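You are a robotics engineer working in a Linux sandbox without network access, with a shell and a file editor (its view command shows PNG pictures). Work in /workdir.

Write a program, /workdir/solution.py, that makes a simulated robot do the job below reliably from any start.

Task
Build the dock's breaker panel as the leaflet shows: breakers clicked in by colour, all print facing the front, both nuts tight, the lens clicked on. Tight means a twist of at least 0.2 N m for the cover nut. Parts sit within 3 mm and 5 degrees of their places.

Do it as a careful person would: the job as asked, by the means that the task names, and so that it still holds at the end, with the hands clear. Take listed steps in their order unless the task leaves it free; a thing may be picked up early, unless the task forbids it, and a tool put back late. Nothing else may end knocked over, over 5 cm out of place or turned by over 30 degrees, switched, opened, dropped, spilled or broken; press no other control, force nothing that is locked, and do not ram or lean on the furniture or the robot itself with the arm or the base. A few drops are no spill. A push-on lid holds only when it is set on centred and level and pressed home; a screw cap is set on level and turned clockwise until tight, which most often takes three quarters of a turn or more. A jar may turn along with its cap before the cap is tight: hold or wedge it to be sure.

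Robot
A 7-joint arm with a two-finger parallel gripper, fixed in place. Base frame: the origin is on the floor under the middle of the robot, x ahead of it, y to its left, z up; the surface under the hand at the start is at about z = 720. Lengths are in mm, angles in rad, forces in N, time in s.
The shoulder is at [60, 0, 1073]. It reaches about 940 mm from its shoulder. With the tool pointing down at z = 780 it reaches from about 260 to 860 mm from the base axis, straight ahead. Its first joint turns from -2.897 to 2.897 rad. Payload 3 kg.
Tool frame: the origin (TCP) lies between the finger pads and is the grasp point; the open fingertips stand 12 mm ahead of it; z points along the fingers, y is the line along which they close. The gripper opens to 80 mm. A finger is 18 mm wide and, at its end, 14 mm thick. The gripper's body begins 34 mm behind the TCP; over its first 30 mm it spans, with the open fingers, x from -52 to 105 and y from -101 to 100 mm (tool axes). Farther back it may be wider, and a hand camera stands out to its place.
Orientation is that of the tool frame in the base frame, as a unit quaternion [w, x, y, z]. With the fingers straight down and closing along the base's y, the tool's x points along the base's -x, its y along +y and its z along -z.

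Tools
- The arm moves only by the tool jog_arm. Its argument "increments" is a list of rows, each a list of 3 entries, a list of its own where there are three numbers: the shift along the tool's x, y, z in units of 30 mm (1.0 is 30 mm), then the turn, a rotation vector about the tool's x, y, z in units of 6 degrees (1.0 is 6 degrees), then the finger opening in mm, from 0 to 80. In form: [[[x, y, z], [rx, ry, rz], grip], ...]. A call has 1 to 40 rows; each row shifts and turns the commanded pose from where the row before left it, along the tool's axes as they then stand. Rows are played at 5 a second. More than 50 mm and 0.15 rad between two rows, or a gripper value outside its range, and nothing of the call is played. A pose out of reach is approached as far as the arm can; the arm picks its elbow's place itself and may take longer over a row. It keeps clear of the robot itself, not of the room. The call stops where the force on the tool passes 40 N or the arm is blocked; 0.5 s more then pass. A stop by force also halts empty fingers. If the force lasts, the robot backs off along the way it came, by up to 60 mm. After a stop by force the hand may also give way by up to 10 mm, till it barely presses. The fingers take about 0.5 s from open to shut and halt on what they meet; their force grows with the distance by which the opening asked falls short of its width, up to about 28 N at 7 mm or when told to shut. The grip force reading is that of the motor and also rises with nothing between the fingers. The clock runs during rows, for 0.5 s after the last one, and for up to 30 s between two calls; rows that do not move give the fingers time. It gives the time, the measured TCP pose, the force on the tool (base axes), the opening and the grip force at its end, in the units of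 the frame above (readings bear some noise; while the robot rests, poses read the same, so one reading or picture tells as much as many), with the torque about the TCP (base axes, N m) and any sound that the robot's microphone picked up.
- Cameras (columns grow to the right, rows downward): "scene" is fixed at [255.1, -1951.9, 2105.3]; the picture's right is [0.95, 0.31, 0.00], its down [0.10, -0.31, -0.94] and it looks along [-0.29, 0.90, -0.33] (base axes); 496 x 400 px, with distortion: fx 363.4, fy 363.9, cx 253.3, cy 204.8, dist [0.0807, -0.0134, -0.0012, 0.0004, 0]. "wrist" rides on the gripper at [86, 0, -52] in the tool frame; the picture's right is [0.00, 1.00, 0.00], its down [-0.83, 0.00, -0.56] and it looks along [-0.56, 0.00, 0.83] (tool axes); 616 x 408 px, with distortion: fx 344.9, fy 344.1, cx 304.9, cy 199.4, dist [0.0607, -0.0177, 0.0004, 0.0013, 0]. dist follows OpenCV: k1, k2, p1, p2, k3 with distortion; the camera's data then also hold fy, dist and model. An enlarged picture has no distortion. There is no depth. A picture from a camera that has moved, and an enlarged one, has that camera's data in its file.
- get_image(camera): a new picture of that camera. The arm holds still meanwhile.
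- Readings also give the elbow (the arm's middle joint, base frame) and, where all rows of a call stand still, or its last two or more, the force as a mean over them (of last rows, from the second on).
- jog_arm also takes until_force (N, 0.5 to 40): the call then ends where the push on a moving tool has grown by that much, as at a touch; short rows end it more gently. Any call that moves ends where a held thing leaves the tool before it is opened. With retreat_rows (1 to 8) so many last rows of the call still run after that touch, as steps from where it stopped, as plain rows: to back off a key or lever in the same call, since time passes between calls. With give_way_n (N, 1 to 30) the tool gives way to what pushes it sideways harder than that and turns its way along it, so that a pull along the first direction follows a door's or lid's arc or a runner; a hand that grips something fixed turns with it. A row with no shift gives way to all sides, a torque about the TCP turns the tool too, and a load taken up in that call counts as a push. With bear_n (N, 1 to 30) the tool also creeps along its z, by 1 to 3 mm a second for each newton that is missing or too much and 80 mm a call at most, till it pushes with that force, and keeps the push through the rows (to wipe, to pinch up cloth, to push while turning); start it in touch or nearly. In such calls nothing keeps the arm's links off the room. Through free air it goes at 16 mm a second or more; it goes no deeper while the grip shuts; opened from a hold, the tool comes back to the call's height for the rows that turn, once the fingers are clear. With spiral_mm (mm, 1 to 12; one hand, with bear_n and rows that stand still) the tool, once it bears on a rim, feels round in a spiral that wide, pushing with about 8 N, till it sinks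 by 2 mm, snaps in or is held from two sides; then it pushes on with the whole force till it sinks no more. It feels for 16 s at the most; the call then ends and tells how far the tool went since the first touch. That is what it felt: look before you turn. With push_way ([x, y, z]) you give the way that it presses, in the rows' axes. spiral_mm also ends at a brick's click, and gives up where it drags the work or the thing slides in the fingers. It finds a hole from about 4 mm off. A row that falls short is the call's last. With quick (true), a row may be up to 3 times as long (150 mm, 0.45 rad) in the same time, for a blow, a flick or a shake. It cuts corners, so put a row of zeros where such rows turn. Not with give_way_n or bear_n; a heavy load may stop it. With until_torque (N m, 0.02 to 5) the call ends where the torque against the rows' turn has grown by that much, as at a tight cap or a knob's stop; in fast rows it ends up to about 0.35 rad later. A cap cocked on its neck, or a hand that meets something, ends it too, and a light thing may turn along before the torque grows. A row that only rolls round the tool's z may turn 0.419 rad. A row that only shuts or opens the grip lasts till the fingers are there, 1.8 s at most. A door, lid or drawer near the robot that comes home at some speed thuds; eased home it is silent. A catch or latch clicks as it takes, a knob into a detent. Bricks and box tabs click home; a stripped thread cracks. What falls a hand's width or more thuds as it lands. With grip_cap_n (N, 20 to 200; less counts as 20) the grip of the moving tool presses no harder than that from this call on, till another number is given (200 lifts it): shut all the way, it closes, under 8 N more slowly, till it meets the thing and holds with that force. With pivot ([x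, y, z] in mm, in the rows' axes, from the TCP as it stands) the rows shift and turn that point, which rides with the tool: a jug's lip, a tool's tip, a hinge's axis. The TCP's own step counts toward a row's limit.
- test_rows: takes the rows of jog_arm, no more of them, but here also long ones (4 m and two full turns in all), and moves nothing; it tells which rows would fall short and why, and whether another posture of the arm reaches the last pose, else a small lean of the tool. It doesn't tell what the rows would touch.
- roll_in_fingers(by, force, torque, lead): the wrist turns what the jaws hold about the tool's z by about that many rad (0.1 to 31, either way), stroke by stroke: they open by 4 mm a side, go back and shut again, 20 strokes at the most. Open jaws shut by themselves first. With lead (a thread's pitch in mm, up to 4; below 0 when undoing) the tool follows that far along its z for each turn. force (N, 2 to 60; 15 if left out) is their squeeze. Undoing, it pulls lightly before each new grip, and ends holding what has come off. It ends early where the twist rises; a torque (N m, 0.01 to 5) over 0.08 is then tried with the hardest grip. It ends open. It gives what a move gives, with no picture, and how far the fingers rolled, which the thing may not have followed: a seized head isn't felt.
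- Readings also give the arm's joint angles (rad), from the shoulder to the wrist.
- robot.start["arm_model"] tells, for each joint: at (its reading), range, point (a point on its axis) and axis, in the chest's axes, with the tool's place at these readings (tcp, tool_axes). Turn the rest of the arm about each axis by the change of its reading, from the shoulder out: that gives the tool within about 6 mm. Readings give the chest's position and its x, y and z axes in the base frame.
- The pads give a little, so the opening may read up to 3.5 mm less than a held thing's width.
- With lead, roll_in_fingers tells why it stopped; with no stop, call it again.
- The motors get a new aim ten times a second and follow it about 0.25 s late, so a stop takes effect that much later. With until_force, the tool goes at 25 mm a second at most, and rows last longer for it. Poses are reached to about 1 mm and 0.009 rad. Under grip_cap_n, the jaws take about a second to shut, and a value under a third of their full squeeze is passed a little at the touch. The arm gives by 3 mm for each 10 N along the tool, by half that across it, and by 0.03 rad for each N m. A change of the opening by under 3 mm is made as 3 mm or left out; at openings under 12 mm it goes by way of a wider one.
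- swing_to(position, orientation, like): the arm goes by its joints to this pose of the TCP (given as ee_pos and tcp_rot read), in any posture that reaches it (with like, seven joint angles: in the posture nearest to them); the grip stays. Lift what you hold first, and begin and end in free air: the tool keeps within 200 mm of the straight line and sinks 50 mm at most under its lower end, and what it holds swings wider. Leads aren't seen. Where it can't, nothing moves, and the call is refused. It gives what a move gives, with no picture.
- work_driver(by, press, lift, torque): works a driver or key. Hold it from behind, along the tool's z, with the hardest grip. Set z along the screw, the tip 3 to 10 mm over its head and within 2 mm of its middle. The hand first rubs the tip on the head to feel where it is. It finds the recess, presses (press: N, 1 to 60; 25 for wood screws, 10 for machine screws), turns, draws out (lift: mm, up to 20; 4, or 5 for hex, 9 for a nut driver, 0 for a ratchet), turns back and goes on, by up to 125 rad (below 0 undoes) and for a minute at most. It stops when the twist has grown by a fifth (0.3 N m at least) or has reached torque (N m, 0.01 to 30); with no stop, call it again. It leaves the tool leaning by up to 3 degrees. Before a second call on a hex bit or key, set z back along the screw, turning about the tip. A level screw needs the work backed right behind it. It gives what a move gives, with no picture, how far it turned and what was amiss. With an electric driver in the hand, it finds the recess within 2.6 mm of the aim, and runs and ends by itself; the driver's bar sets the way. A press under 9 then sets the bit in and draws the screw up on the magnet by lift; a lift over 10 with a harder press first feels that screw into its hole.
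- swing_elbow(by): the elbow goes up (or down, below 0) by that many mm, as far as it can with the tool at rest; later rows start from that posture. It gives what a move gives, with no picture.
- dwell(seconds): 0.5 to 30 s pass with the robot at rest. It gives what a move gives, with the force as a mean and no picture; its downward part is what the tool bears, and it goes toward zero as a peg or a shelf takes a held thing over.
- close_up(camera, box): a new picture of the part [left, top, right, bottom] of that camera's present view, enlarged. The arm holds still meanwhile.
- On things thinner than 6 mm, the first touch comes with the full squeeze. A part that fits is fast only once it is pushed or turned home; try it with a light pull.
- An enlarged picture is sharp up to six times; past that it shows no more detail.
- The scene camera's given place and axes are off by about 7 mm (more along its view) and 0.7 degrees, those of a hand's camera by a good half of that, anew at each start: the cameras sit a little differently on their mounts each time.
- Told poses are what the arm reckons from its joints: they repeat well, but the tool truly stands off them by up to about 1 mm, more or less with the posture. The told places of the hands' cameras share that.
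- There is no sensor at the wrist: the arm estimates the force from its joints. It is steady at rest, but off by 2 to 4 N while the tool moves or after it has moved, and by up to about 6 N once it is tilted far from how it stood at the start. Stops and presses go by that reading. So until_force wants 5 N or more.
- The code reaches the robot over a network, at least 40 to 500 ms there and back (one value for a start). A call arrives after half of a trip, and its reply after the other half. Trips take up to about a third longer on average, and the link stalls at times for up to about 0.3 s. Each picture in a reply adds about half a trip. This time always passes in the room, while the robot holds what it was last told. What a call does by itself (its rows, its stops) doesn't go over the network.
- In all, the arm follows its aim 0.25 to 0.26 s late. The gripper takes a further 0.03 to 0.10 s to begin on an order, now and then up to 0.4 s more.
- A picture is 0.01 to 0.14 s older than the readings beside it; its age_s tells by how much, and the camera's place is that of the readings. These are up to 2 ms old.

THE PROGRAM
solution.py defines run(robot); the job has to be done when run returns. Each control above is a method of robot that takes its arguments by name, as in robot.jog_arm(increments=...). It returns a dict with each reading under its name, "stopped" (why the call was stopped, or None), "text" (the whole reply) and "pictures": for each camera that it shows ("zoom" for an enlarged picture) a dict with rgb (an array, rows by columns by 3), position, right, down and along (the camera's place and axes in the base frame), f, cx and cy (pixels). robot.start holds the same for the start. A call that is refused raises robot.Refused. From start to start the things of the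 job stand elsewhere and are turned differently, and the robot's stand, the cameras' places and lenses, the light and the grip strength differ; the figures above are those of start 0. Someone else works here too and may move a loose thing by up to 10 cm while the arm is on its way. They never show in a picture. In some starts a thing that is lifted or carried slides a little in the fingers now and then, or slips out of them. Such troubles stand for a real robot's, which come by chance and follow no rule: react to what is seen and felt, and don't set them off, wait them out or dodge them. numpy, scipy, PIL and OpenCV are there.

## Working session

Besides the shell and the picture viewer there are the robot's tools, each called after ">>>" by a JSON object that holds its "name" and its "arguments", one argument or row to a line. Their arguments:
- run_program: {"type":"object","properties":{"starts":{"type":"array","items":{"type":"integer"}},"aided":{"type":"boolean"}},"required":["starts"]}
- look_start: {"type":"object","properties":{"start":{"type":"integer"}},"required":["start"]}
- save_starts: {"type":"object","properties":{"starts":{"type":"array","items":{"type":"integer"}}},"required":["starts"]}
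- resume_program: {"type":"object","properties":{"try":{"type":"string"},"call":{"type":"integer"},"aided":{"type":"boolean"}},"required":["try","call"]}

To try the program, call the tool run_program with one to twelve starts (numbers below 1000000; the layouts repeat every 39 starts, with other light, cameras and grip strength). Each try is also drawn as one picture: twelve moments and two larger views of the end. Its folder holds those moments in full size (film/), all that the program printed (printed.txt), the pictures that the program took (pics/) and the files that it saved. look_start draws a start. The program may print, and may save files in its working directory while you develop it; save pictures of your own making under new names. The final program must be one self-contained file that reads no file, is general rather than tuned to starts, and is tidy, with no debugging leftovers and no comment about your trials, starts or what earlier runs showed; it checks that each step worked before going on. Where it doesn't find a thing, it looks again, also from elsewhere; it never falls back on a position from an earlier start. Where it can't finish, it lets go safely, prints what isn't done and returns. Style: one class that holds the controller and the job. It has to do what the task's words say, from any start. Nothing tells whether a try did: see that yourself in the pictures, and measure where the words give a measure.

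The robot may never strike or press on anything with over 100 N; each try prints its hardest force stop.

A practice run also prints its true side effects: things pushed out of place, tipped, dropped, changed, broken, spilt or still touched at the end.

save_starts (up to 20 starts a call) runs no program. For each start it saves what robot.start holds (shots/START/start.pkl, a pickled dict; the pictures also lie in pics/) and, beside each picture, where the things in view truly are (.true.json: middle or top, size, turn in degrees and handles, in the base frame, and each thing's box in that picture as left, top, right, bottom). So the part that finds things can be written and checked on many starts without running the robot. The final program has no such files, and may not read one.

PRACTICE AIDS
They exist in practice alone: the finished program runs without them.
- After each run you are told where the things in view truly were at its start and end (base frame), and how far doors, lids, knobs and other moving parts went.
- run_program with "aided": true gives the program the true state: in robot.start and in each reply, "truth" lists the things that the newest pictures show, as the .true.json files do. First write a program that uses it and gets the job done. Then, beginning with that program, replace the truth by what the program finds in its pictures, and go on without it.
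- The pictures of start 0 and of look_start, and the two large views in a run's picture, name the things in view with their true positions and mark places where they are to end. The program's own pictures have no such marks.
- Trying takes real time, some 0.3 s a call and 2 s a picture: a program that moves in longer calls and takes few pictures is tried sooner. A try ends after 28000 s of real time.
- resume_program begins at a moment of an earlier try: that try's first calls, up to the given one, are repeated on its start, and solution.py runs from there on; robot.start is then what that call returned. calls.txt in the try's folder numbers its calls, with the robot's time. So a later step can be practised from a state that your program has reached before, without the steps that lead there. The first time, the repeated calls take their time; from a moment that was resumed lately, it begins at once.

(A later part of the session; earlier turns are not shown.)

```bash
cd /workdir && sed -n 1,420p solution.py
```

```text
"""Builds the dock's breaker panel.

Every part is a known shape. The hand camera is calibrated on the case, the
shapes are fitted to its pictures, and each part is carried to its place by
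the grasp that a height map of the table and the arm's reach allow.
Lengths are in mm and angles in degrees; a pose is a 4 x 4 matrix.
"""
import itertools
from collections import defaultdict, namedtuple
from contextlib import suppress

import cv2
import numpy as np
from scipy.spatial.transform import Rotation


# ------------------------------------------------------------------ poses

def turn(axis, degrees):
    """A pose that only turns, about the axis 'x', 'y' or 'z'."""
    return pose(axes=Rotation.from_euler(axis, degrees, degrees=True).as_matrix())


def shift(x=0.0, y=0.0, z=0.0):
    """A pose that only shifts."""
    return pose((x, y, z))


def pose(position=(0, 0, 0), axes=np.eye(3)):
    """A pose, or a stack of them, from positions and turning matrices."""
    result = np.tile(np.eye(4), (*np.broadcast_shapes(np.shape(position)[:-1], axes.shape[:-2]), 1, 1))
    result[..., :3, :3], result[..., :3, 3] = axes, position
    return result


def nudge(step):
    """The pose of a small step: a shift and a rotation vector in rad."""
    return pose(step[..., :3], Rotation.from_rotvec(step[..., 3:]).as_matrix())


def inverse(frame):
    return np.linalg.inv(frame)


def carry(frames, points):
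    """Points given in a frame, or in each of a stack of frames, in its parent."""
    return points @ np.swapaxes(frames[..., :3, :3], -1, -2) + frames[..., None, :3, 3]


def in_batches(function, frames, size):
    """A function's values for a large stack of poses, worked out a few at a time to spare memory."""
    return np.concatenate([function(some) for some in np.array_split(frames, len(frames) // size + 1)])


def unit(vectors):
    return vectors / (np.linalg.norm(vectors, axis=-1, keepdims=True) + 1e-12)


def wrap(degrees, middle=0.0):
    return (degrees - middle + 180) % 360 - 180 + middle


def yaw_of(frame):
    return np.degrees(np.arctan2(frame[1, 0], frame[0, 0]))


def tilt_of(frames):
    """The angle between a pose's z and the vertical, up or down."""
    return np.degrees(np.arccos(np.minimum(np.abs(frames[..., 2, 2]), 1)))


def distances(frames, other):
    """How far poses are from another one, seen from above."""
    return np.linalg.norm(frames[..., :2, 3] - other[:2, 3], axis=-1)


def gap_between(first, second):
    """The distance and the angle between two poses."""
    cosine = (np.trace(first[:3, :3].T @ second[:3, :3]) - 1) / 2
    return (np.linalg.norm(first[:3, 3] - second[:3, 3]),
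            np.degrees(np.arccos(np.clip(cosine, -1, 1))))


UP = np.array([0.0, 0.0, 1.0])
FINGERS_DOWN = turn('y', 180)
CAMERA = shift(86, 0, -52) @ turn('y', -34.2) @ turn('z', 90)


# ----------------------------------------------------------------- shapes

Solid = namedtuple('Solid', 'low high paint planes')
Shape = namedtuple('Shape', 'solids edges tangents flanks spots normals paints corners')


def solid(outline, bottom, top, paint, top_outline=None):
    """A convex body between two level outlines."""
    top_outline = outline if top_outline is None else top_outline
    low = np.c_[outline, np.full(len(outline), bottom)]
    high = np.c_[top_outline, np.full(len(outline), top)]
    sides = unit(np.cross(np.roll(low, -1, 0) - low, high - low))
    planes = np.r_[np.c_[sides, (sides * low).sum(1)], [[0, 0, 1, top], [0, 0, -1, -bottom]]]
    return Solid(low, high, paint, planes)


def oblong(width, depth, at=(0, 0)):
    return np.array([[-1, -1], [1, -1], [1, 1], [-1, 1]]) / 2 * (width, depth) + at


def block(width, depth, bottom, top, paint, at=(0, 0)):
    return solid(oblong(width, depth, at), bottom, top, paint)


def drum(radius, bottom, top, paint, at=(0, 0), top_radius=None, sides=12):
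    angles = (np.arange(sides) + 0.5) * 2 * np.pi / sides
    circle = np.c_[np.cos(angles), np.sin(angles)]
    return solid(circle * radius + at, bottom, top, paint, circle * (top_radius or radius) + at)


def walls(width, depth, thickness, bottom, top, paint, at=(0, 0)):
    """Four walls round a hollow of the given size."""
    return [part for side in (-0.5, 0.5) for part in (
        block(thickness, depth, bottom, top, paint, (at[0] + side * (width + thickness), at[1])),
        block(width + 2 * thickness, thickness, bottom, top, paint,
              (at[0], at[1] + side * (depth + thickness))))]


def paint_inside(solids, points):
    """The paint of the solid that holds each point; '' in the air."""
    found = np.full(len(points), '', dtype='U8')
    for body in solids:
        found[(points @ body.planes[:, :3].T < body.planes[:, 3]).all(1)] = body.paint
    return found


def edge_points(body, solids, spacing):
    """Points on those edges of a solid that show, with tangents and flanks.

    The flanks are the normals of the two faces at an edge of a round side,
    which shows only as an outline; they are zero at a sharp edge.
    """
    count, normals = len(body.low), body.planes[:, :3]
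    for k in range(count):
        after, before = (k + 1) % count, (k - 1) % count
        lines = [(body.high[k], body.high[after], normals[-2], False)]
        if body.high[k, 2] - body.low[k, 2] > 1.5:
            lines += [(body.low[k], body.low[after], normals[-1], False),
                      (body.low[k], body.high[k], normals[before], count > 4)]
        for start, end, other, rounded in lines:
            steps = max(1, round(np.linalg.norm(end - start) / spacing))
            points = start + np.outer((np.arange(steps) + 0.5) / steps, end - start)
            first, second = (paint_inside(solids, points + 0.02 * side * (normals[k] - other))
                             for side in (1, -1))
            outer = paint_inside(solids, points + 0.02 * (normals[k] + other))
            flush = (outer == '') & ((first == body.paint) ^ (second == body.paint))
            buried = (outer != '') & (first != '') & (second != '')
            for point in points[~buried & (rounded | ~flush)]:
                yield point, unit(end - start), np.array([normals[k], other]) * rounded


def surface_points(body, solids, spacing):
    """Points on the open faces of a solid, with their normals and paint."""
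    count = len(body.low)
    faces = [(body.low[k], body.low[(k + 1) % count], body.high[k], body.high[(k + 1) % count])
             for k in range(count)]
    faces += [ring[[0, count // 4, 3 * count // 4, count // 2]] for ring in (body.high, body.low)]
    for (a, b, c, d), normal in zip(faces, body.planes[:, :3]):
        steps = [round(np.linalg.norm(end - a) / spacing + 0.2) for end in (b, c)]
        s, t = (grid.reshape(-1, 1) for grid in np.meshgrid(
            *[(np.arange(n) + 0.5) / max(n, 1) for n in steps]))
        points = (a + s * (b - a)) * (1 - t) + (c + s * (d - c)) * t
        for point in points[paint_inside(solids, points + 0.02 * normal) == '']:
            yield point, normal, body.paint


def shape(solids, spacing=2.0):
    edges = [item for body in solids for item in edge_points(body, solids, spacing)]
    spots = [item for body in solids for item in surface_points(body, solids, 1.6 * spacing)]
    corners = np.concatenate([np.r_[body.low, body.high] for body in solids])
    return Shape(solids, *map(np.array, zip(*edges)), *map(np.array, zip(*spots)), corners)


def joined(form, other, offset):
    """A shape with another one added to it at an offset."""
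    solids = [Solid(body.low + offset, body.high + offset, body.paint,
                    body.planes + np.outer(body.planes[:, :3] @ offset, (0, 0, 0, 1)))
              for body in other.solids]
    moved = other._replace(edges=other.edges + offset, spots=other.spots + offset,
                           corners=other.corners + offset)
    return Shape(form.solids + solids, *map(np.concatenate, zip(form[1:], moved[1:])))


def middle_of(form, frame):
    return carry(frame, (form.corners.min(0) + form.corners.max(0))[None] / 2)[0]


def resting(form, rest):
    """The pose of a shape that lies so on the level z = 0, with its middle over the origin."""
    return shift(*-middle_of(form, rest)[:2], -carry(rest, form.corners)[:, 2].min()) @ rest


def hidden(solids, points, eye):
    """Which points the solids hide from the eye."""
    rays, result = unit(eye - points), np.zeros(len(points), bool)
    for body in solids:
        if body.high[0, 2] - body.low[0, 2] > 0.5:
            slope = rays @ body.planes[:, :3].T + 1e-9
            reach = (body.planes[:, 3] - 0.02 - points @ body.planes[:, :3].T) / slope
            enters = np.where(slope < 0, reach, 0).max(1)
            result |= enters < np.where(slope > 0, reach, np.inf).min(1)
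    return result


# ------------------------------------------------------ the panel's parts
# The case's frame lies on the board under its middle: x to the right, y to
# the back. A part's frame lies under the middle of its foot, likewise.

TABLE_Z, BOARD_Z, LEAFLET_Y, BATTEN = 720.0, 729.0, 188.0, 10.0
PITCH, FLOOR, POCKET, RIM = 25.4, 4.4, 12.0, 36.0
SLOTS = {'dark': -2.5 * PITCH, 'white': -PITCH, 'red': 0.0,
         'yellow': PITCH, 'blue': 2 * PITCH, 'green': 3 * PITCH}
STUDS = [(-103, -56), (103, 56)]
LAMP = (-95, 52)


def labels(y, depth, level):
    return [block(23.4 + PITCH * (paint == 'dark'), depth, level, level + 0.1, paint, (x, y))
            for paint, x in SLOTS.items()]


def board_solids():
    """The board with its label and the cover's battens, in the frame that the case has at first."""
    return [block(800, 284, -9, 0, 'wood', (10, 30)), block(130, 14, 0, 0.1, 'white', (10, -101)),
            *(block(8, 120, 0, BATTEN, 'wood', (x, 60)) for x in (210, 350))]


def case_solids():
    solids = [block(250, 160, 0, FLOOR, 'grey'), *walls(244, 154, 3, FLOOR, RIM, 'grey'),
              *labels(-35, 12, FLOOR)]
    for paint, x in SLOTS.items():
        solids += walls(21.6 + PITCH * (paint == 'dark'), 49.2, 1.9, FLOOR, 11.6, 'dark', (x, 0))
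        solids.append(block(12, 24, FLOOR, FLOOR + 0.1, 'copper', (x, 0)))
    for length, y, paint in ((101.2, 55, 'white'), (71.2, -55, 'green')):
        solids += walls(length, 13.2, 3, FLOOR, 16, paint, (0, y))
        solids.append(block(length, 13.2, FLOOR, POCKET, paint, (0, y)))
    return solids + [drum(3, FLOOR, 52, 'grey', at) for at in STUDS]


def cover_solids():
    return [*(block(250, 61.6, 0, 3, 'grey', (0, y)) for y in (-49.2, 49.2)),
            *(block(35.2, 36.8, 0, 3, 'grey', (x, 0)) for x in (-107.4, 107.4)),
            *(drum(3.6, 3, 3.1, 'dark', at) for at in STUDS), *labels(27, 10, 3),
            block(100, 24, 3, 3.1, 'yellow', (0, 56)), block(49, 11.6, 3, 26, 'dark', (0, -46)),
            drum(7.6, 3, 12, 'white', LAMP)]


def breaker_solids(paint):
    """A chamfered foot, a body and a nose, whose rounded edges show as a slight taper."""
    extra = PITCH * (paint == 'dark')
    if paint == 'white':
        top = block(9, 8, 41, 42.2, 'green', (0, 4))
    else:
        top = block(13.6 + extra, 9.5, 41, 48.8, 'grey' if extra else 'dark', (0, 4))
    return [solid(oblong(17.4 + extra, 45), 0, 1.6, 'dark', oblong(20.2 + extra, 47.8)),
            block(20.4 + extra, 48, 1.6, 7.7, 'dark'), block(23.7 + extra, 53.6, 7.7, 15.6, 'dark'),
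            solid(oblong(23.6 + extra, 53.6), 15.6, 30.1, paint, oblong(23 + extra, 53.2)),
            solid(oblong(22.2 + extra, 33.3), 30.1, 41, paint, oblong(21.6 + extra, 33)),
            top, *(drum(3.1, 30.1, 30.2, 'brass', (x, 22)) for x in {-extra / 2, extra / 2})]


def bar_solids(length, screws, paint):
    places = np.linspace(8 - length / 2, length / 2 - 8, screws)
    return [block(length, 12, 0, 16, paint), *(drum(3.3, 16, 17.4, 'steel', (x, 0)) for x in places),
            *(block(3.4, 12.2, 6.3, 9.7, 'dark', (x, 0)) for x in places)]


def nut_solids():
    return [drum(6, 0, 5, 'brass'), drum(13, 5, 16, 'brass'), drum(3.3, 16, 16.1, 'dark')]


def lens_solids():
    return [drum(12, 0, 13, 'orange', sides=24), drum(12, 13, 17, 'orange', top_radius=8, sides=24),
            drum(8.2, -0.1, 0, 'orange', sides=24)]


def finger_solids(opening):
    """The two fingers in the tool's frame, each a pad and a slanted shank."""
    solids = []
    for side in (-1, 1):
        pad = block(18, 14.5, -6, 12, 'dark', (0, side * (opening / 2 + 7.25)))
        root = block(21, 15, -34, -22, 'white', (0, side * (opening / 2 + 19)))
        solids += [pad, root, solid(root.low[:, :2], -22, -6, 'white', pad.low[:, :2])]
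    return solids


def hand_solids():
    """The gripper's body, its camera and the wrist, in the tool's frame."""
    return [solid(oblong(62, 204), -50, -34, 'white', oblong(40, 202)), block(62, 204, -100, -50, 'white'),
            block(24, 80, -85, -45, 'white', (-41, 0)), block(76, 32, -85, -66, 'white', (68, 0)),
            solid(oblong(32, 32, (90, 0)), -66, -49, 'white', oblong(4, 32, (94, 0))),
            drum(48, -220, -100, 'white')]


BOARD = shape(board_solids(), 4)

# Grasps give the tool's pose in a part's frame as it picks the part and as it then holds it,
# which differ where the shutting pads swivel the part; the opening before and after; and
# whether the part can be put in its seat so.
Grasps = namedtuple('Grasps', 'picks holds openings widths costs seating')


def pinches(axes, width, centres, cost=0.0, seating=False, swivel=0):
    """Grasps that close along the y of some axes, with the fingertips a little past a centre."""
    angles = range(-35, 36, 5) if seating or swivel else range(0, 360, 5)
    ways = np.array([axes @ FINGERS_DOWN @ turn('y', angle) @ turn('z', flip)
                     for angle in angles for flip in (0, 180)])
    opening = min(width + 11 + 0.6 * abs(swivel), 80)
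    return [(shift(*centre) @ swivelled @ way, shift(*centre) @ way, opening, width,
             cost + 0.15 * back + 0.2 * rank, seating)
            for swivelled in [turn('z', swivel)] for rank, centre in enumerate(centres)
            for back in ((3, 5, 7) if seating else (3, 6, 9, 12)) for way in ways @ shift(z=-back)]


ALONG_X, ALONG_Y, ALONG_Z = turn('z', 90), np.eye(4), turn('x', 90)


def breaker_grasps(width):
    return (pinches(ALONG_Y, 33.4, [(0, 0, 39.5)], seating=True)
            + pinches(ALONG_Y, 53.6, [(x, 0, z) for x in (0, -5, 5) for z in (19, 24)])
            + pinches(ALONG_X, width, [(0, 0, 22), (0, -14, 19), (0, 14, 19)], 1)
            + pinches(ALONG_Z, 41, [(0, -14, 20.5)], 2)
            + pinches(ALONG_Z, 30.1, [(0, -29, 15), (0, 29, 15)], 4))


def bar_grasps(length):
    along = [(x * length, 0, 8) for x in (0, -0.4, 0.4)]
    grasps = (pinches(ALONG_Y, 12, [(0, 0, 17)], seating=True)
              + pinches(ALONG_Y, 12, along, 1) + pinches(ALONG_Z, 16, along, 1))
    for swivel in (-40, -20, 20, 40):
        grasps += pinches(ALONG_Y, 12, [(0, 0, 9)], abs(swivel) / 10, swivel=swivel)
    if length < 75:
        grasps += pinches(ALONG_X, length, [(0, 0, 15)], 2, seating=True)
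        grasps += pinches(ALONG_X, length, [(0, 0, 8)], 1)
    return grasps


def round_grasps(width, bottom, top):
    """Grasps whose pads cover enough of a round side between two heights."""
    centres, grasps = np.array([(0, 0, 9), (-1.5, 0, 8), (1.5, 0, 8), (0, 0, 13), (0, 0, 3.5)]), []
    for axes in (turn('z', yaw) for yaw in range(0, 180, 30)):
        grasps += pinches(axes, width, [(0, 0, 13)], seating=True)
        grasps += pinches(axes, width, carry(axes, centres), 1)
    side = carry(inverse([grasp[0] for grasp in grasps]), np.outer(np.arange(bottom + 0.5, top), UP))
    return list(itertools.compress(grasps, (np.abs(side - 3 * UP) < 9).all(2).sum(1) >= 4))


# paint, patch: the paint and the place of a part's most telling patch
# period: the turn about its z that leaves it as it was
# rests: the ways it can rest, each with the number of quarter turns that stand it up
#     (3 for a slanted rest, in which it is never set down)
# entry, stop: the heights over its seat at which it meets its guide, and at which it has gone in
# fixing: what holds it then: 'click', 'thread' or None
Part = namedtuple('Part', 'shape paint patch period rests grasps seat entry stop fixing')
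UPRIGHT, ON_SIDE, ON_END, UPSIDE_DOWN = np.eye(4), turn('y', 90), turn('x', 90), turn('x', 180)


def make_part(solids, paint, patch, period, rests, grasps, seat, entry, stop, fixing=None):
    spacing = 4 if np.ptp(solids[0].low) > 150 else 2
    return Part(shape(solids, spacing), paint, patch, period, [(UPRIGHT, 0), *rests],
                Grasps(*map(np.array, zip(*grasps))) if grasps else None, shift(*seat), entry, stop, fixing)


def make_parts():
    """The case and its parts, in the leaflet's order."""
    parts = {'case': make_part(case_solids(), 'green', (0, -55, 12), 360, [], [], (0, 0, 0), 0, 0)}
    for paint, x in SLOTS.items():
        name = {'dark': 'main breaker', 'white': 'surge module'}.get(paint, paint + ' breaker')
        rests = [(ON_SIDE, 1), (ON_END, 1), (UPSIDE_DOWN, 2), (turn('x', 154), 3), (turn('x', -134), 3)]
        parts[name] = make_part(breaker_solids(paint), paint, (0, 0, 28), 360, rests,
                                breaker_grasps(23.7 + PITCH * (paint == 'dark')),
                                (x, 0, FLOOR), 7.2, 3, 'click')
    rests = [(ON_SIDE, 1), (ON_END, 2), (UPSIDE_DOWN, 2)]
    for name, length, screws, paint, y in (('ground bar', 70, 5, 'brass', -55),
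                                           ('neutral bar', 100, 7, 'steel', 55)):
        parts[name] = make_part(bar_solids(length, screws, paint), paint, (0, 0, 10), 180, rests,
                                bar_grasps(length), (0, y, POCKET), 4, 0)
    parts['cover'] = make_part(cover_solids(), 'yellow', (0, 56, 3), 360, [],
                               pinches(ALONG_Y, 11.6, [(0, -46, 15)], seating=True), (0, 0, RIM), 17, 0.5)
    rests = [(ON_END, 1), (UPSIDE_DOWN, 2)]
    for name, stud in zip(('front nut', 'back nut'), STUDS):
        parts[name] = make_part(nut_solids(), 'brass', (0, 0, 12), 30, rests, round_grasps(25, 5, 16),
                                (*stud, RIM + 3), 14, 6.5, 'thread')
    parts['lens'] = make_part(lens_solids(), 'orange', (0, 0, 10), 30, rests, round_grasps(23.5, 0, 13),
                              (*LAMP, RIM + 3), 10, 1.0, 'click')
    return parts


def with_part(case, part):
    """The case with a part in its seat; a coloured breaker becomes its telling patch."""
    case = case._replace(shape=joined(case.shape, part.shape, part.seat[:3, 3]))
    if part.paint in ('red', 'blue'):
        return case._replace(paint=part.paint, patch=part.seat[:3, 3] + part.patch)
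    return case


def alike(part):
    """The turns that leave a part as it was."""
    return np.array([turn('z', yaw) for yaw in range(0, 360, part.period)])


def nearest_twin(part, frame, other):
    """Of the poses in which a part looks the same, the one that is turned least from another.

    Front and back tell only on a part that stands.
    """
    twins = [*frame @ alike(part)] + [frame @ turn('z', 180)] * int(frame[2, 2] < 0.7)
    return min(twins, key=lambda twin: gap_between(twin, other)[1])


def seats_of(part, case):
    return case @ part.seat @ alike(part)[::3 if part.period < 90 else 1]
```

>>> {"name": "run_program", "arguments": {
  "starts": [300,301,302,303,304,305],
  "aided": false
}}

```text
start 300: the program ran to its end; ended at 1303 s after 455 calls; force stops 0; side effects: none; picture: runs/032_start300/film.png
truly, at the start (base frame, mm): neutral bar middle [434.0, 680.0, 737.0], turned -124.0 degrees; ground bar middle [458.0, 634.0, 737.0], turned -137.0 degrees; panel cover middle [774.0, 251.0, 752.0], turned -45.0 degrees; double breaker middle [315.0, 661.0, 753.0], turned -45.0 degrees; surge module middle [289.0, 428.0, 732.0], turned 78.0 degrees; red breaker middle [249.0, 595.0, 753.0], turned -45.0 degrees; yellow breaker middle [369.0, 607.0, 753.0], turned -45.0 degrees; blue breaker middle [299.0, 566.0, 741.0], turned -62.0 degrees; green breaker middle [414.0, 562.0, 753.0], turned -45.0 degrees; cover nut middle [733.0, 111.0, 737.0], turned -45.0 degrees; cover nut middle [684.0, 161.0, 737.0], turned -45.0 degrees; lamp lens middle [634.0, 210.0, 737.0], turned -45.0 degrees; dock panel case middle [534.0, 407.0, 756.0], turned -45.0 degrees; dock panel parts board middle [562.0, 421.0, 729.0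], turned -45.0 degrees
truly, at the end (base frame, mm): panel cover middle [536.0, 409.0, 778.0], turned -45.0 degrees; double breaker middle [491.0, 453.0, 758.0], turned -45.0 degrees; surge module middle [518.0, 426.0, 754.0], turned -45.0 degrees; red breaker middle [536.0, 408.0, 758.0], turned -45.0 degrees; yellow breaker middle [554.0, 390.0, 758.0], turned -45.0 degrees; blue breaker middle [572.0, 372.0, 758.0], turned -45.0 degrees; green breaker middle [589.0, 354.0, 758.0], turned -45.0 degrees; cover nut middle [423.0, 442.0, 776.0], turned -167.0 degrees; cover nut middle [648.0, 374.0, 776.0], turned -22.0 degrees; lamp lens middle [506.0, 513.0, 777.0], turned -26.0 degrees; dock panel case middle [536.0, 408.0, 756.0], turned -45.0 degrees; dock panel parts board middle [564.0, 422.0, 729.0], turned -45.0 degrees; dock panel leaflet middle [619.0, 738.0, 853.0], turned -44.0 degrees; yellow t-shirt middle [911.0, 472.0, 726.0], its own corners (two of the hem, then the upper outer ends) [[706.0, 503.0, 722.0], [941.0, 267.0, 722.0], [944.0, 409.0, 725.0], [851.0, 509.0, 725.0]], the middle of its top edge [840.0, 402.0, 726.0], 52% lying open
truly, parts that move: moth block drawer slides from 0 (shut) to 270 (open) mm: 0 at the start, 0 to 0 on the way, 0 at the end; soap bar drawer slides from 0 (shut) to 270 (open) mm: 0 at the start, 0 to 0 on the way, 0 at the end
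The panel is built.

start 301: the program ran to its end; ended at 958 s after 403 calls; force stops 0; side effects: none; picture: runs/032_start301/film.png
truly, at the start (base frame, mm): neutral bar middle [737.0, 323.0, 737.0], turned 121.0 degrees; ground bar middle [737.0, 144.0, 737.0], turned -4.0 degrees; panel cover middle [675.0, -320.0, 752.0], turned -90.0 degrees; double breaker middle [656.0, 284.0, 753.0], turned -7.0 degrees; surge module middle [547.0, 155.0, 750.0], turned -90.0 degrees; red breaker middle [547.0, 295.0, 753.0], turned -90.0 degrees; yellow breaker middle [640.0, 218.0, 753.0], turned -90.0 degrees; blue breaker middle [547.0, 225.0, 753.0], turned -90.0 degrees; green breaker middle [640.0, 155.0, 753.0], turned -90.0 degrees; cover nut middle [537.0, -361.0, 737.0], turned 0.0 degrees; cover nut middle [547.0, -320.0, 737.0], turned -90.0 degrees; lamp lens middle [546.0, -235.0, 737.0], turned 124.0 degrees; dock panel case middle [615.0, -40.0, 756.0], turned -90.0 degrees; dock panel parts board middle [645.0, -50.0, 729.0], turned -90.0 degrees
truly, at the end (base frame, mm): panel cover middle [616.0, -40.0, 778.0], turned -90.0 degrees; double breaker middle [615.0, 24.0, 758.0], turned -90.0 degrees; surge module middle [615.0, -14.0, 754.0], turned -91.0 degrees; red breaker middle [615.0, -40.0, 758.0], turned -90.0 degrees; yellow breaker middle [615.0, -65.0, 758.0], turned -90.0 degrees; blue breaker middle [615.0, -91.0, 758.0], turned -90.0 degrees; green breaker middle [615.0, -116.0, 758.0], turned -90.0 degrees; cover nut middle [559.0, 63.0, 776.0], turned -27.0 degrees; cover nut middle [671.0, -143.0, 776.0], turned -37.0 degrees; lamp lens middle [668.0, 55.0, 777.0], turned -170.0 degrees; dock panel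 case middle [615.0, -40.0, 756.0], turned -90.0 degrees; dock panel parts board middle [646.0, -50.0, 729.0], turned -90.0 degrees; dock panel leaflet middle [916.0, 140.0, 853.0], turned -94.0 degrees; yellow t-shirt middle [928.0, -260.0, 726.0], its own corners (two of the hem, then the upper outer ends) [[804.0, -94.0, 722.0], [804.0, -426.0, 722.0], [907.0, -329.0, 725.0], [912.0, -191.0, 725.0]], the middle of its top edge [828.0, -260.0, 726.0], 52% lying open
truly, parts that move: moth block drawer slides from 0 (shut) to 270 (open) mm: 0 at the start, 0 to 0 on the way, 0 at the end; backup power button slides from 0 (shut) to 4 (open) mm: -0 at the start, -0 to -0 on the way, -0 at the end
The panel is built.

start 302: the program ran to its end; ended at 1312 s after 538 calls; force stops 1, the hardest at 44 N; side effects: none; picture: runs/032_start302/film.png
truly, at the start (base frame, mm): neutral bar middle [390.0, 797.0, 737.0], turned -176.0 degrees; ground bar middle [583.0, 602.0, 737.0], turned 169.0 degrees; panel cover middle [774.0, 322.0, 752.0], turned -45.0 degrees; double breaker middle [315.0, 732.0, 753.0], turned -45.0 degrees; surge module middle [363.0, 572.0, 741.0], turned -40.0 degrees; red breaker middle [244.0, 678.0, 741.0], turned -121.0 degrees; yellow breaker middle [369.0, 677.0, 753.0], turned -45.0 degrees; blue breaker middle [320.0, 623.0, 741.0], turned -156.0 degrees; green breaker middle [414.0, 633.0, 753.0], turned -45.0 degrees; cover nut middle [733.0, 182.0, 737.0], turned -45.0 degrees; cover nut middle [684.0, 231.0, 737.0], turned -45.0 degrees; lamp lens middle [634.0, 281.0, 737.0], turned -45.0 degrees; dock panel case middle [534.0, 477.0, 756.0], turned -45.0 degrees; dock panel parts board middle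 [562.0, 491.0, 729.0], turned -45.0 degrees
truly, at the end (base frame, mm): panel cover middle [535.0, 478.0, 778.0], turned -45.0 degrees; double breaker middle [489.0, 523.0, 758.0], turned -45.0 degrees; surge module middle [516.0, 496.0, 754.0], turned -45.0 degrees; red breaker middle [534.0, 478.0, 758.0], turned -45.0 degrees; yellow breaker middle [552.0, 460.0, 758.0], turned -45.0 degrees; blue breaker middle [570.0, 442.0, 758.0], turned -44.0 degrees; green breaker middle [588.0, 424.0, 758.0], turned -44.0 degrees; cover nut middle [422.0, 511.0, 776.0], turned 39.0 degrees; lamp lens middle [504.0, 582.0, 777.0], turned -32.0 degrees; dock panel case middle [534.0, 478.0, 756.0], turned -45.0 degrees; dock panel parts board middle [563.0, 492.0, 729.0], turned -45.0 degrees; dock panel leaflet middle [617.0, 804.0, 853.0], turned -44.0 degrees; yellow t-shirt middle [911.0, 543.0, 726.0], its own corners (two of the hem, then the upper outer ends) [[706.0, 573.0, 722.0], [941.0, 338.0, 722.0], [944.0, 480.0, 725.0], [851.0, 580.0, 725.0]], the middle of its top edge [840.0, 472.0, 726.0], 52% lying open
truly, parts that move: moth block drawer slides from 0 (shut) to 270 (open) mm: 0 at the start, 0 to 0 on the way, 0 at the end; backup power button slides from 0 (shut) to 4 (open) mm: -0 at the start, -0 to -0 on the way, -0 at the end
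The panel is built.

start 303: the program ran to its end; ended at 1138 s after 466 calls; force stops 0; side effects: none; picture: runs/032_start303/film.png
truly, at the start (base frame, mm): neutral bar middle [488.0, 683.0, 737.0], turned -45.0 degrees; ground bar middle [697.0, 510.0, 737.0], turned 175.0 degrees; panel cover middle [880.0, 215.0, 752.0], turned -45.0 degrees; double breaker middle [421.0, 626.0, 753.0], turned -45.0 degrees; surge module middle [454.0, 461.0, 750.0], turned -45.0 degrees; red breaker middle [355.0, 560.0, 753.0], turned -45.0 degrees; yellow breaker middle [475.0, 571.0, 753.0], turned -45.0 degrees; blue breaker middle [425.0, 508.0, 741.0], turned 43.0 degrees; green breaker middle [531.0, 542.0, 741.0], turned -166.0 degrees; cover nut middle [839.0, 75.0, 737.0], turned -45.0 degrees; cover nut middle [790.0, 125.0, 737.0], turned -45.0 degrees; lamp lens middle [728.0, 185.0, 737.0], turned 70.0 degrees; dock panel case middle [640.0, 371.0, 756.0], turned -45.0 degrees
truly, at the end (base frame, mm): panel cover middle [641.0, 371.0, 778.0], turned -45.0 degrees; double breaker middle [596.0, 416.0, 758.0], turned -45.0 degrees; surge module middle [623.0, 389.0, 754.0], turned -44.0 degrees; red breaker middle [641.0, 371.0, 758.0], turned -45.0 degrees; yellow breaker middle [659.0, 354.0, 758.0], turned -45.0 degrees; blue breaker middle [677.0, 336.0, 758.0], turned -45.0 degrees; green breaker middle [695.0, 318.0, 758.0], turned -45.0 degrees; cover nut middle [528.0, 405.0, 776.0], turned 100.0 degrees; cover nut middle [753.0, 338.0, 776.0], turned -48.0 degrees; lamp lens middle [610.0, 475.0, 777.0], turned -177.0 degrees; dock panel case middle [641.0, 371.0, 756.0], turned -45.0 degrees; dock panel parts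 board middle [669.0, 386.0, 729.0], turned -45.0 degrees; dock panel leaflet middle [708.0, 723.0, 853.0], turned -43.0 degrees; yellow t-shirt middle [1017.0, 437.0, 726.0], its own corners (two of the hem, then the upper outer ends) [[812.0, 467.0, 722.0], [1047.0, 232.0, 722.0], [1051.0, 374.0, 725.0], [957.0, 474.0, 725.0]], the middle of its top edge [946.0, 366.0, 726.0], 52% lying open
truly, parts that move: moth block drawer slides from 0 (shut) to 270 (open) mm: 0 at the start, 0 to 0 on the way, 0 at the end
The panel is built.

start 304: the program ran to its end; ended at 1654 s after 710 calls; force stops 0; side effects: none; picture: runs/032_start304/film.png
truly, at the start (base frame, mm): neutral bar middle [684.0, 355.0, 737.0], turned -121.0 degrees; ground bar middle [721.0, 209.0, 737.0], turned 45.0 degrees; panel cover middle [625.0, -270.0, 752.0], turned -90.0 degrees; double breaker middle [590.0, 345.0, 753.0], turned -90.0 degrees; surge module middle [461.0, 200.0, 741.0], turned -122.0 degrees; red breaker middle [497.0, 345.0, 753.0], turned -90.0 degrees; yellow breaker middle [590.0, 268.0, 753.0], turned -90.0 degrees; blue breaker middle [497.0, 275.0, 753.0], turned -90.0 degrees; green breaker middle [590.0, 205.0, 753.0], turned -90.0 degrees; cover nut middle [478.0, -325.0, 737.0], turned -163.0 degrees; cover nut middle [497.0, -270.0, 737.0], turned -90.0 degrees; lamp lens middle [497.0, -200.0, 737.0], turned -90.0 degrees
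truly, at the end (base frame, mm): panel cover middle [565.0, 9.0, 778.0], turned -90.0 degrees; double breaker middle [565.0, 73.0, 758.0], turned -90.0 degrees; surge module middle [565.0, 35.0, 755.0], turned -90.0 degrees; red breaker middle [565.0, 10.0, 758.0], turned -89.0 degrees; yellow breaker middle [565.0, -16.0, 758.0], turned -90.0 degrees; blue breaker middle [565.0, -41.0, 758.0], turned -90.0 degrees; green breaker middle [565.0, -66.0, 758.0], turned -90.0 degrees; cover nut middle [509.0, 113.0, 776.0], turned -124.0 degrees; lamp lens middle [616.0, 104.0, 777.0], turned -139.0 degrees; dock panel case middle [565.0, 10.0, 756.0], turned -90.0 degrees; dock panel parts board middle [595.0, 0.0, 729.0], turned -90.0 degrees; dock panel leaflet middle [860.0, 190.0, 853.0], turned -90.0 degrees; yellow t-shirt middle [878.0, -210.0, 726.0], its own corners (two of the hem, then the upper outer ends) [[754.0, -44.0, 722.0], [754.0, -376.0, 722.0], [857.0, -279.0, 725.0], [862.0, -141.0, 725.0]], the middle of its top edge [778.0, -210.0, 726.0], 52% lying open
truly, parts that move: moth block drawer slides from 0 (shut) to 270 (open) mm: 0 at the start, 0 to 0 on the way, 0 at the end
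Beginning anew with the red breaker: it slipped out of the fingers.
Beginning anew with the ground bar: it slipped out of the fingers.
Beginning anew with the ground bar: things have been moved.
Beginning anew with the ground bar: things have been moved.
Beginning anew with the front nut: it slipped out of the fingers.
The panel is built.

start 305: the program ran to its end; ended at 1153 s after 511 calls; force stops 0; side effects: none; picture: runs/032_start305/film.png
truly, at the start (base frame, mm): neutral bar middle [417.0, 665.0, 737.0], turned -45.0 degrees; ground bar middle [555.0, 589.0, 737.0], turned -17.0 degrees; panel cover middle [810.0, 216.0, 752.0], turned -45.0 degrees; double breaker middle [350.0, 626.0, 753.0], turned -45.0 degrees; surge module middle [224.0, 483.0, 732.0], turned -135.0 degrees; red breaker middle [259.0, 554.0, 741.0], turned 35.0 degrees; yellow breaker middle [404.0, 571.0, 753.0], turned -45.0 degrees; blue breaker middle [331.0, 485.0, 741.0], turned -19.0 degrees; green breaker middle [449.0, 527.0, 753.0], turned -45.0 degrees; cover nut middle [743.0, 77.0, 737.0], turned 140.0 degrees; cover nut middle [719.0, 125.0, 737.0], turned -45.0 degrees
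truly, at the end (base frame, mm): panel cover middle [569.0, 373.0, 778.0], turned -45.0 degrees; double breaker middle [525.0, 417.0, 758.0], turned -45.0 degrees; surge module middle [552.0, 390.0, 755.0], turned -45.0 degrees; red breaker middle [570.0, 372.0, 758.0], turned -45.0 degrees; yellow breaker middle [588.0, 354.0, 758.0], turned -45.0 degrees; blue breaker middle [606.0, 336.0, 758.0], turned -45.0 degrees; green breaker middle [624.0, 318.0, 758.0], turned -45.0 degrees; cover nut middle [682.0, 339.0, 776.0], turned -77.0 degrees; lamp lens middle [539.0, 477.0, 777.0], turned -60.0 degrees; dock panel case middle [570.0, 372.0, 756.0], turned -45.0 degrees; dock panel parts board middle [598.0, 386.0, 729.0], turned -45.0 degrees; dock panel leaflet middle [659.0, 703.0, 853.0], turned -49.0 degrees; yellow t-shirt middle [946.0, 437.0, 726.0], its own corners (two of the hem, then the upper outer ends) [[741.0, 467.0, 722.0], [976.0, 232.0, 722.0], [980.0, 374.0, 725.0], [886.0, 474.0, 725.0]], the middle of its top edge [876.0, 366.0, 726.0], 52% lying open
Beginning anew with the surge module: it slipped out of the fingers.
Beginning anew with the yellow breaker: it slipped out of the fingers.
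Beginning anew with the blue breaker: it slipped out of the fingers.
The panel is built.
```

View /workdir/runs/032_start302/film.png

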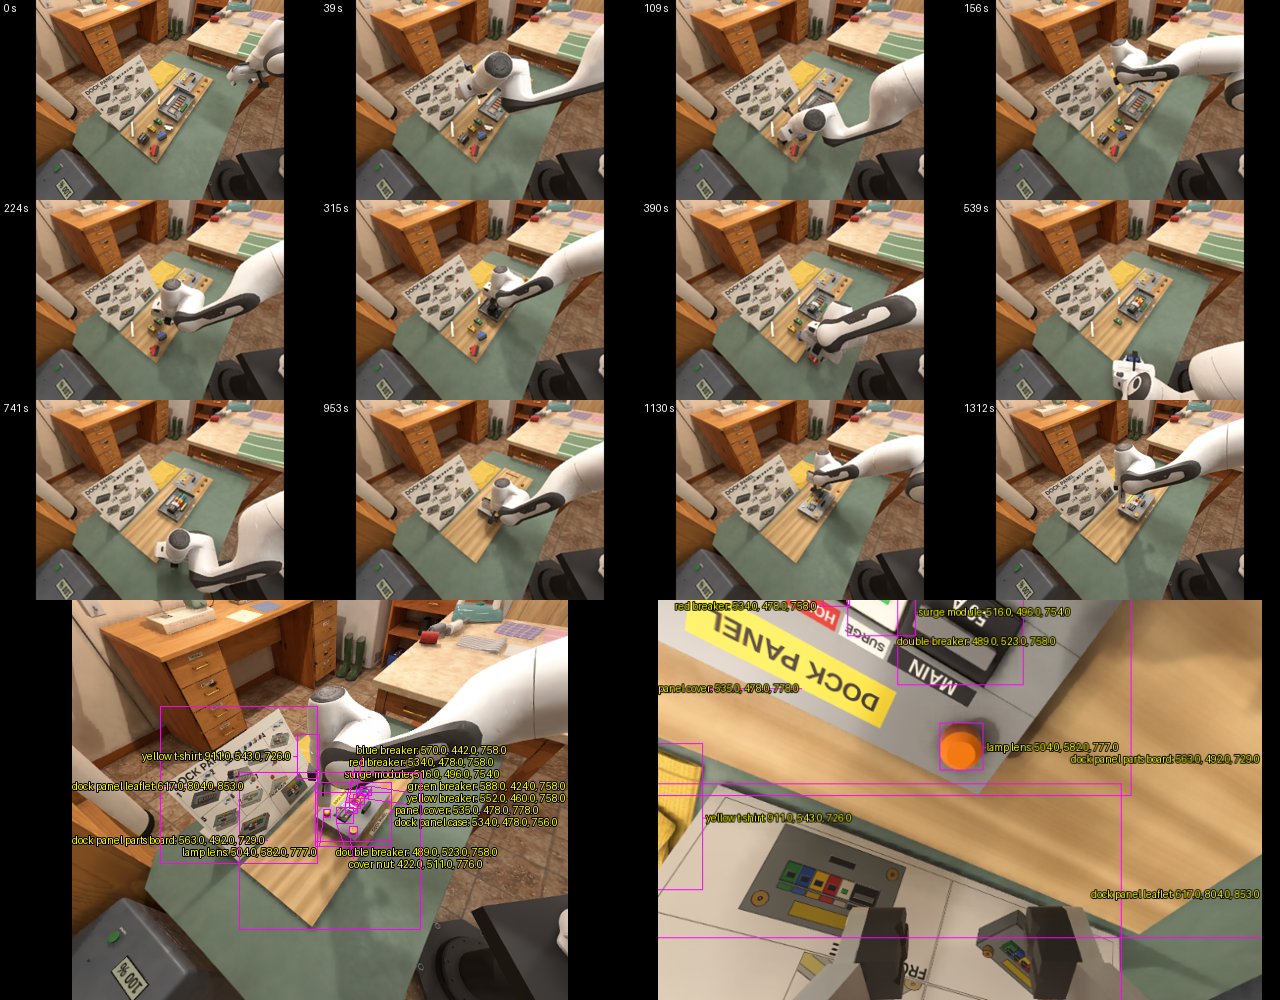

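```bash
cd /workdir/runs; ls 032_start302 032_start302/film; grep -n -i "force\b.*stop\|stopped" 032_start302/calls.txt | head; head -5 032_start302/calls.txt; cat 032_start302/printed.txt
```

```text
032_start302:
calls.txt
film
film.png
pics
printed.txt
solution.py

032_start302/film:
00_0s.png
01_39s.png
02_109s.png
03_156s.png
04_224s.png
05_315s.png
06_390s.png
07_539s.png
08_741s.png
09_953s.png
10_1130s.png
11_1312s.png
1 5.3 s swing_to
2 5.8 s close_up
3 10.1 s swing_to
4 10.6 s close_up
5 13.6 s swing_to
The panel is built.
```

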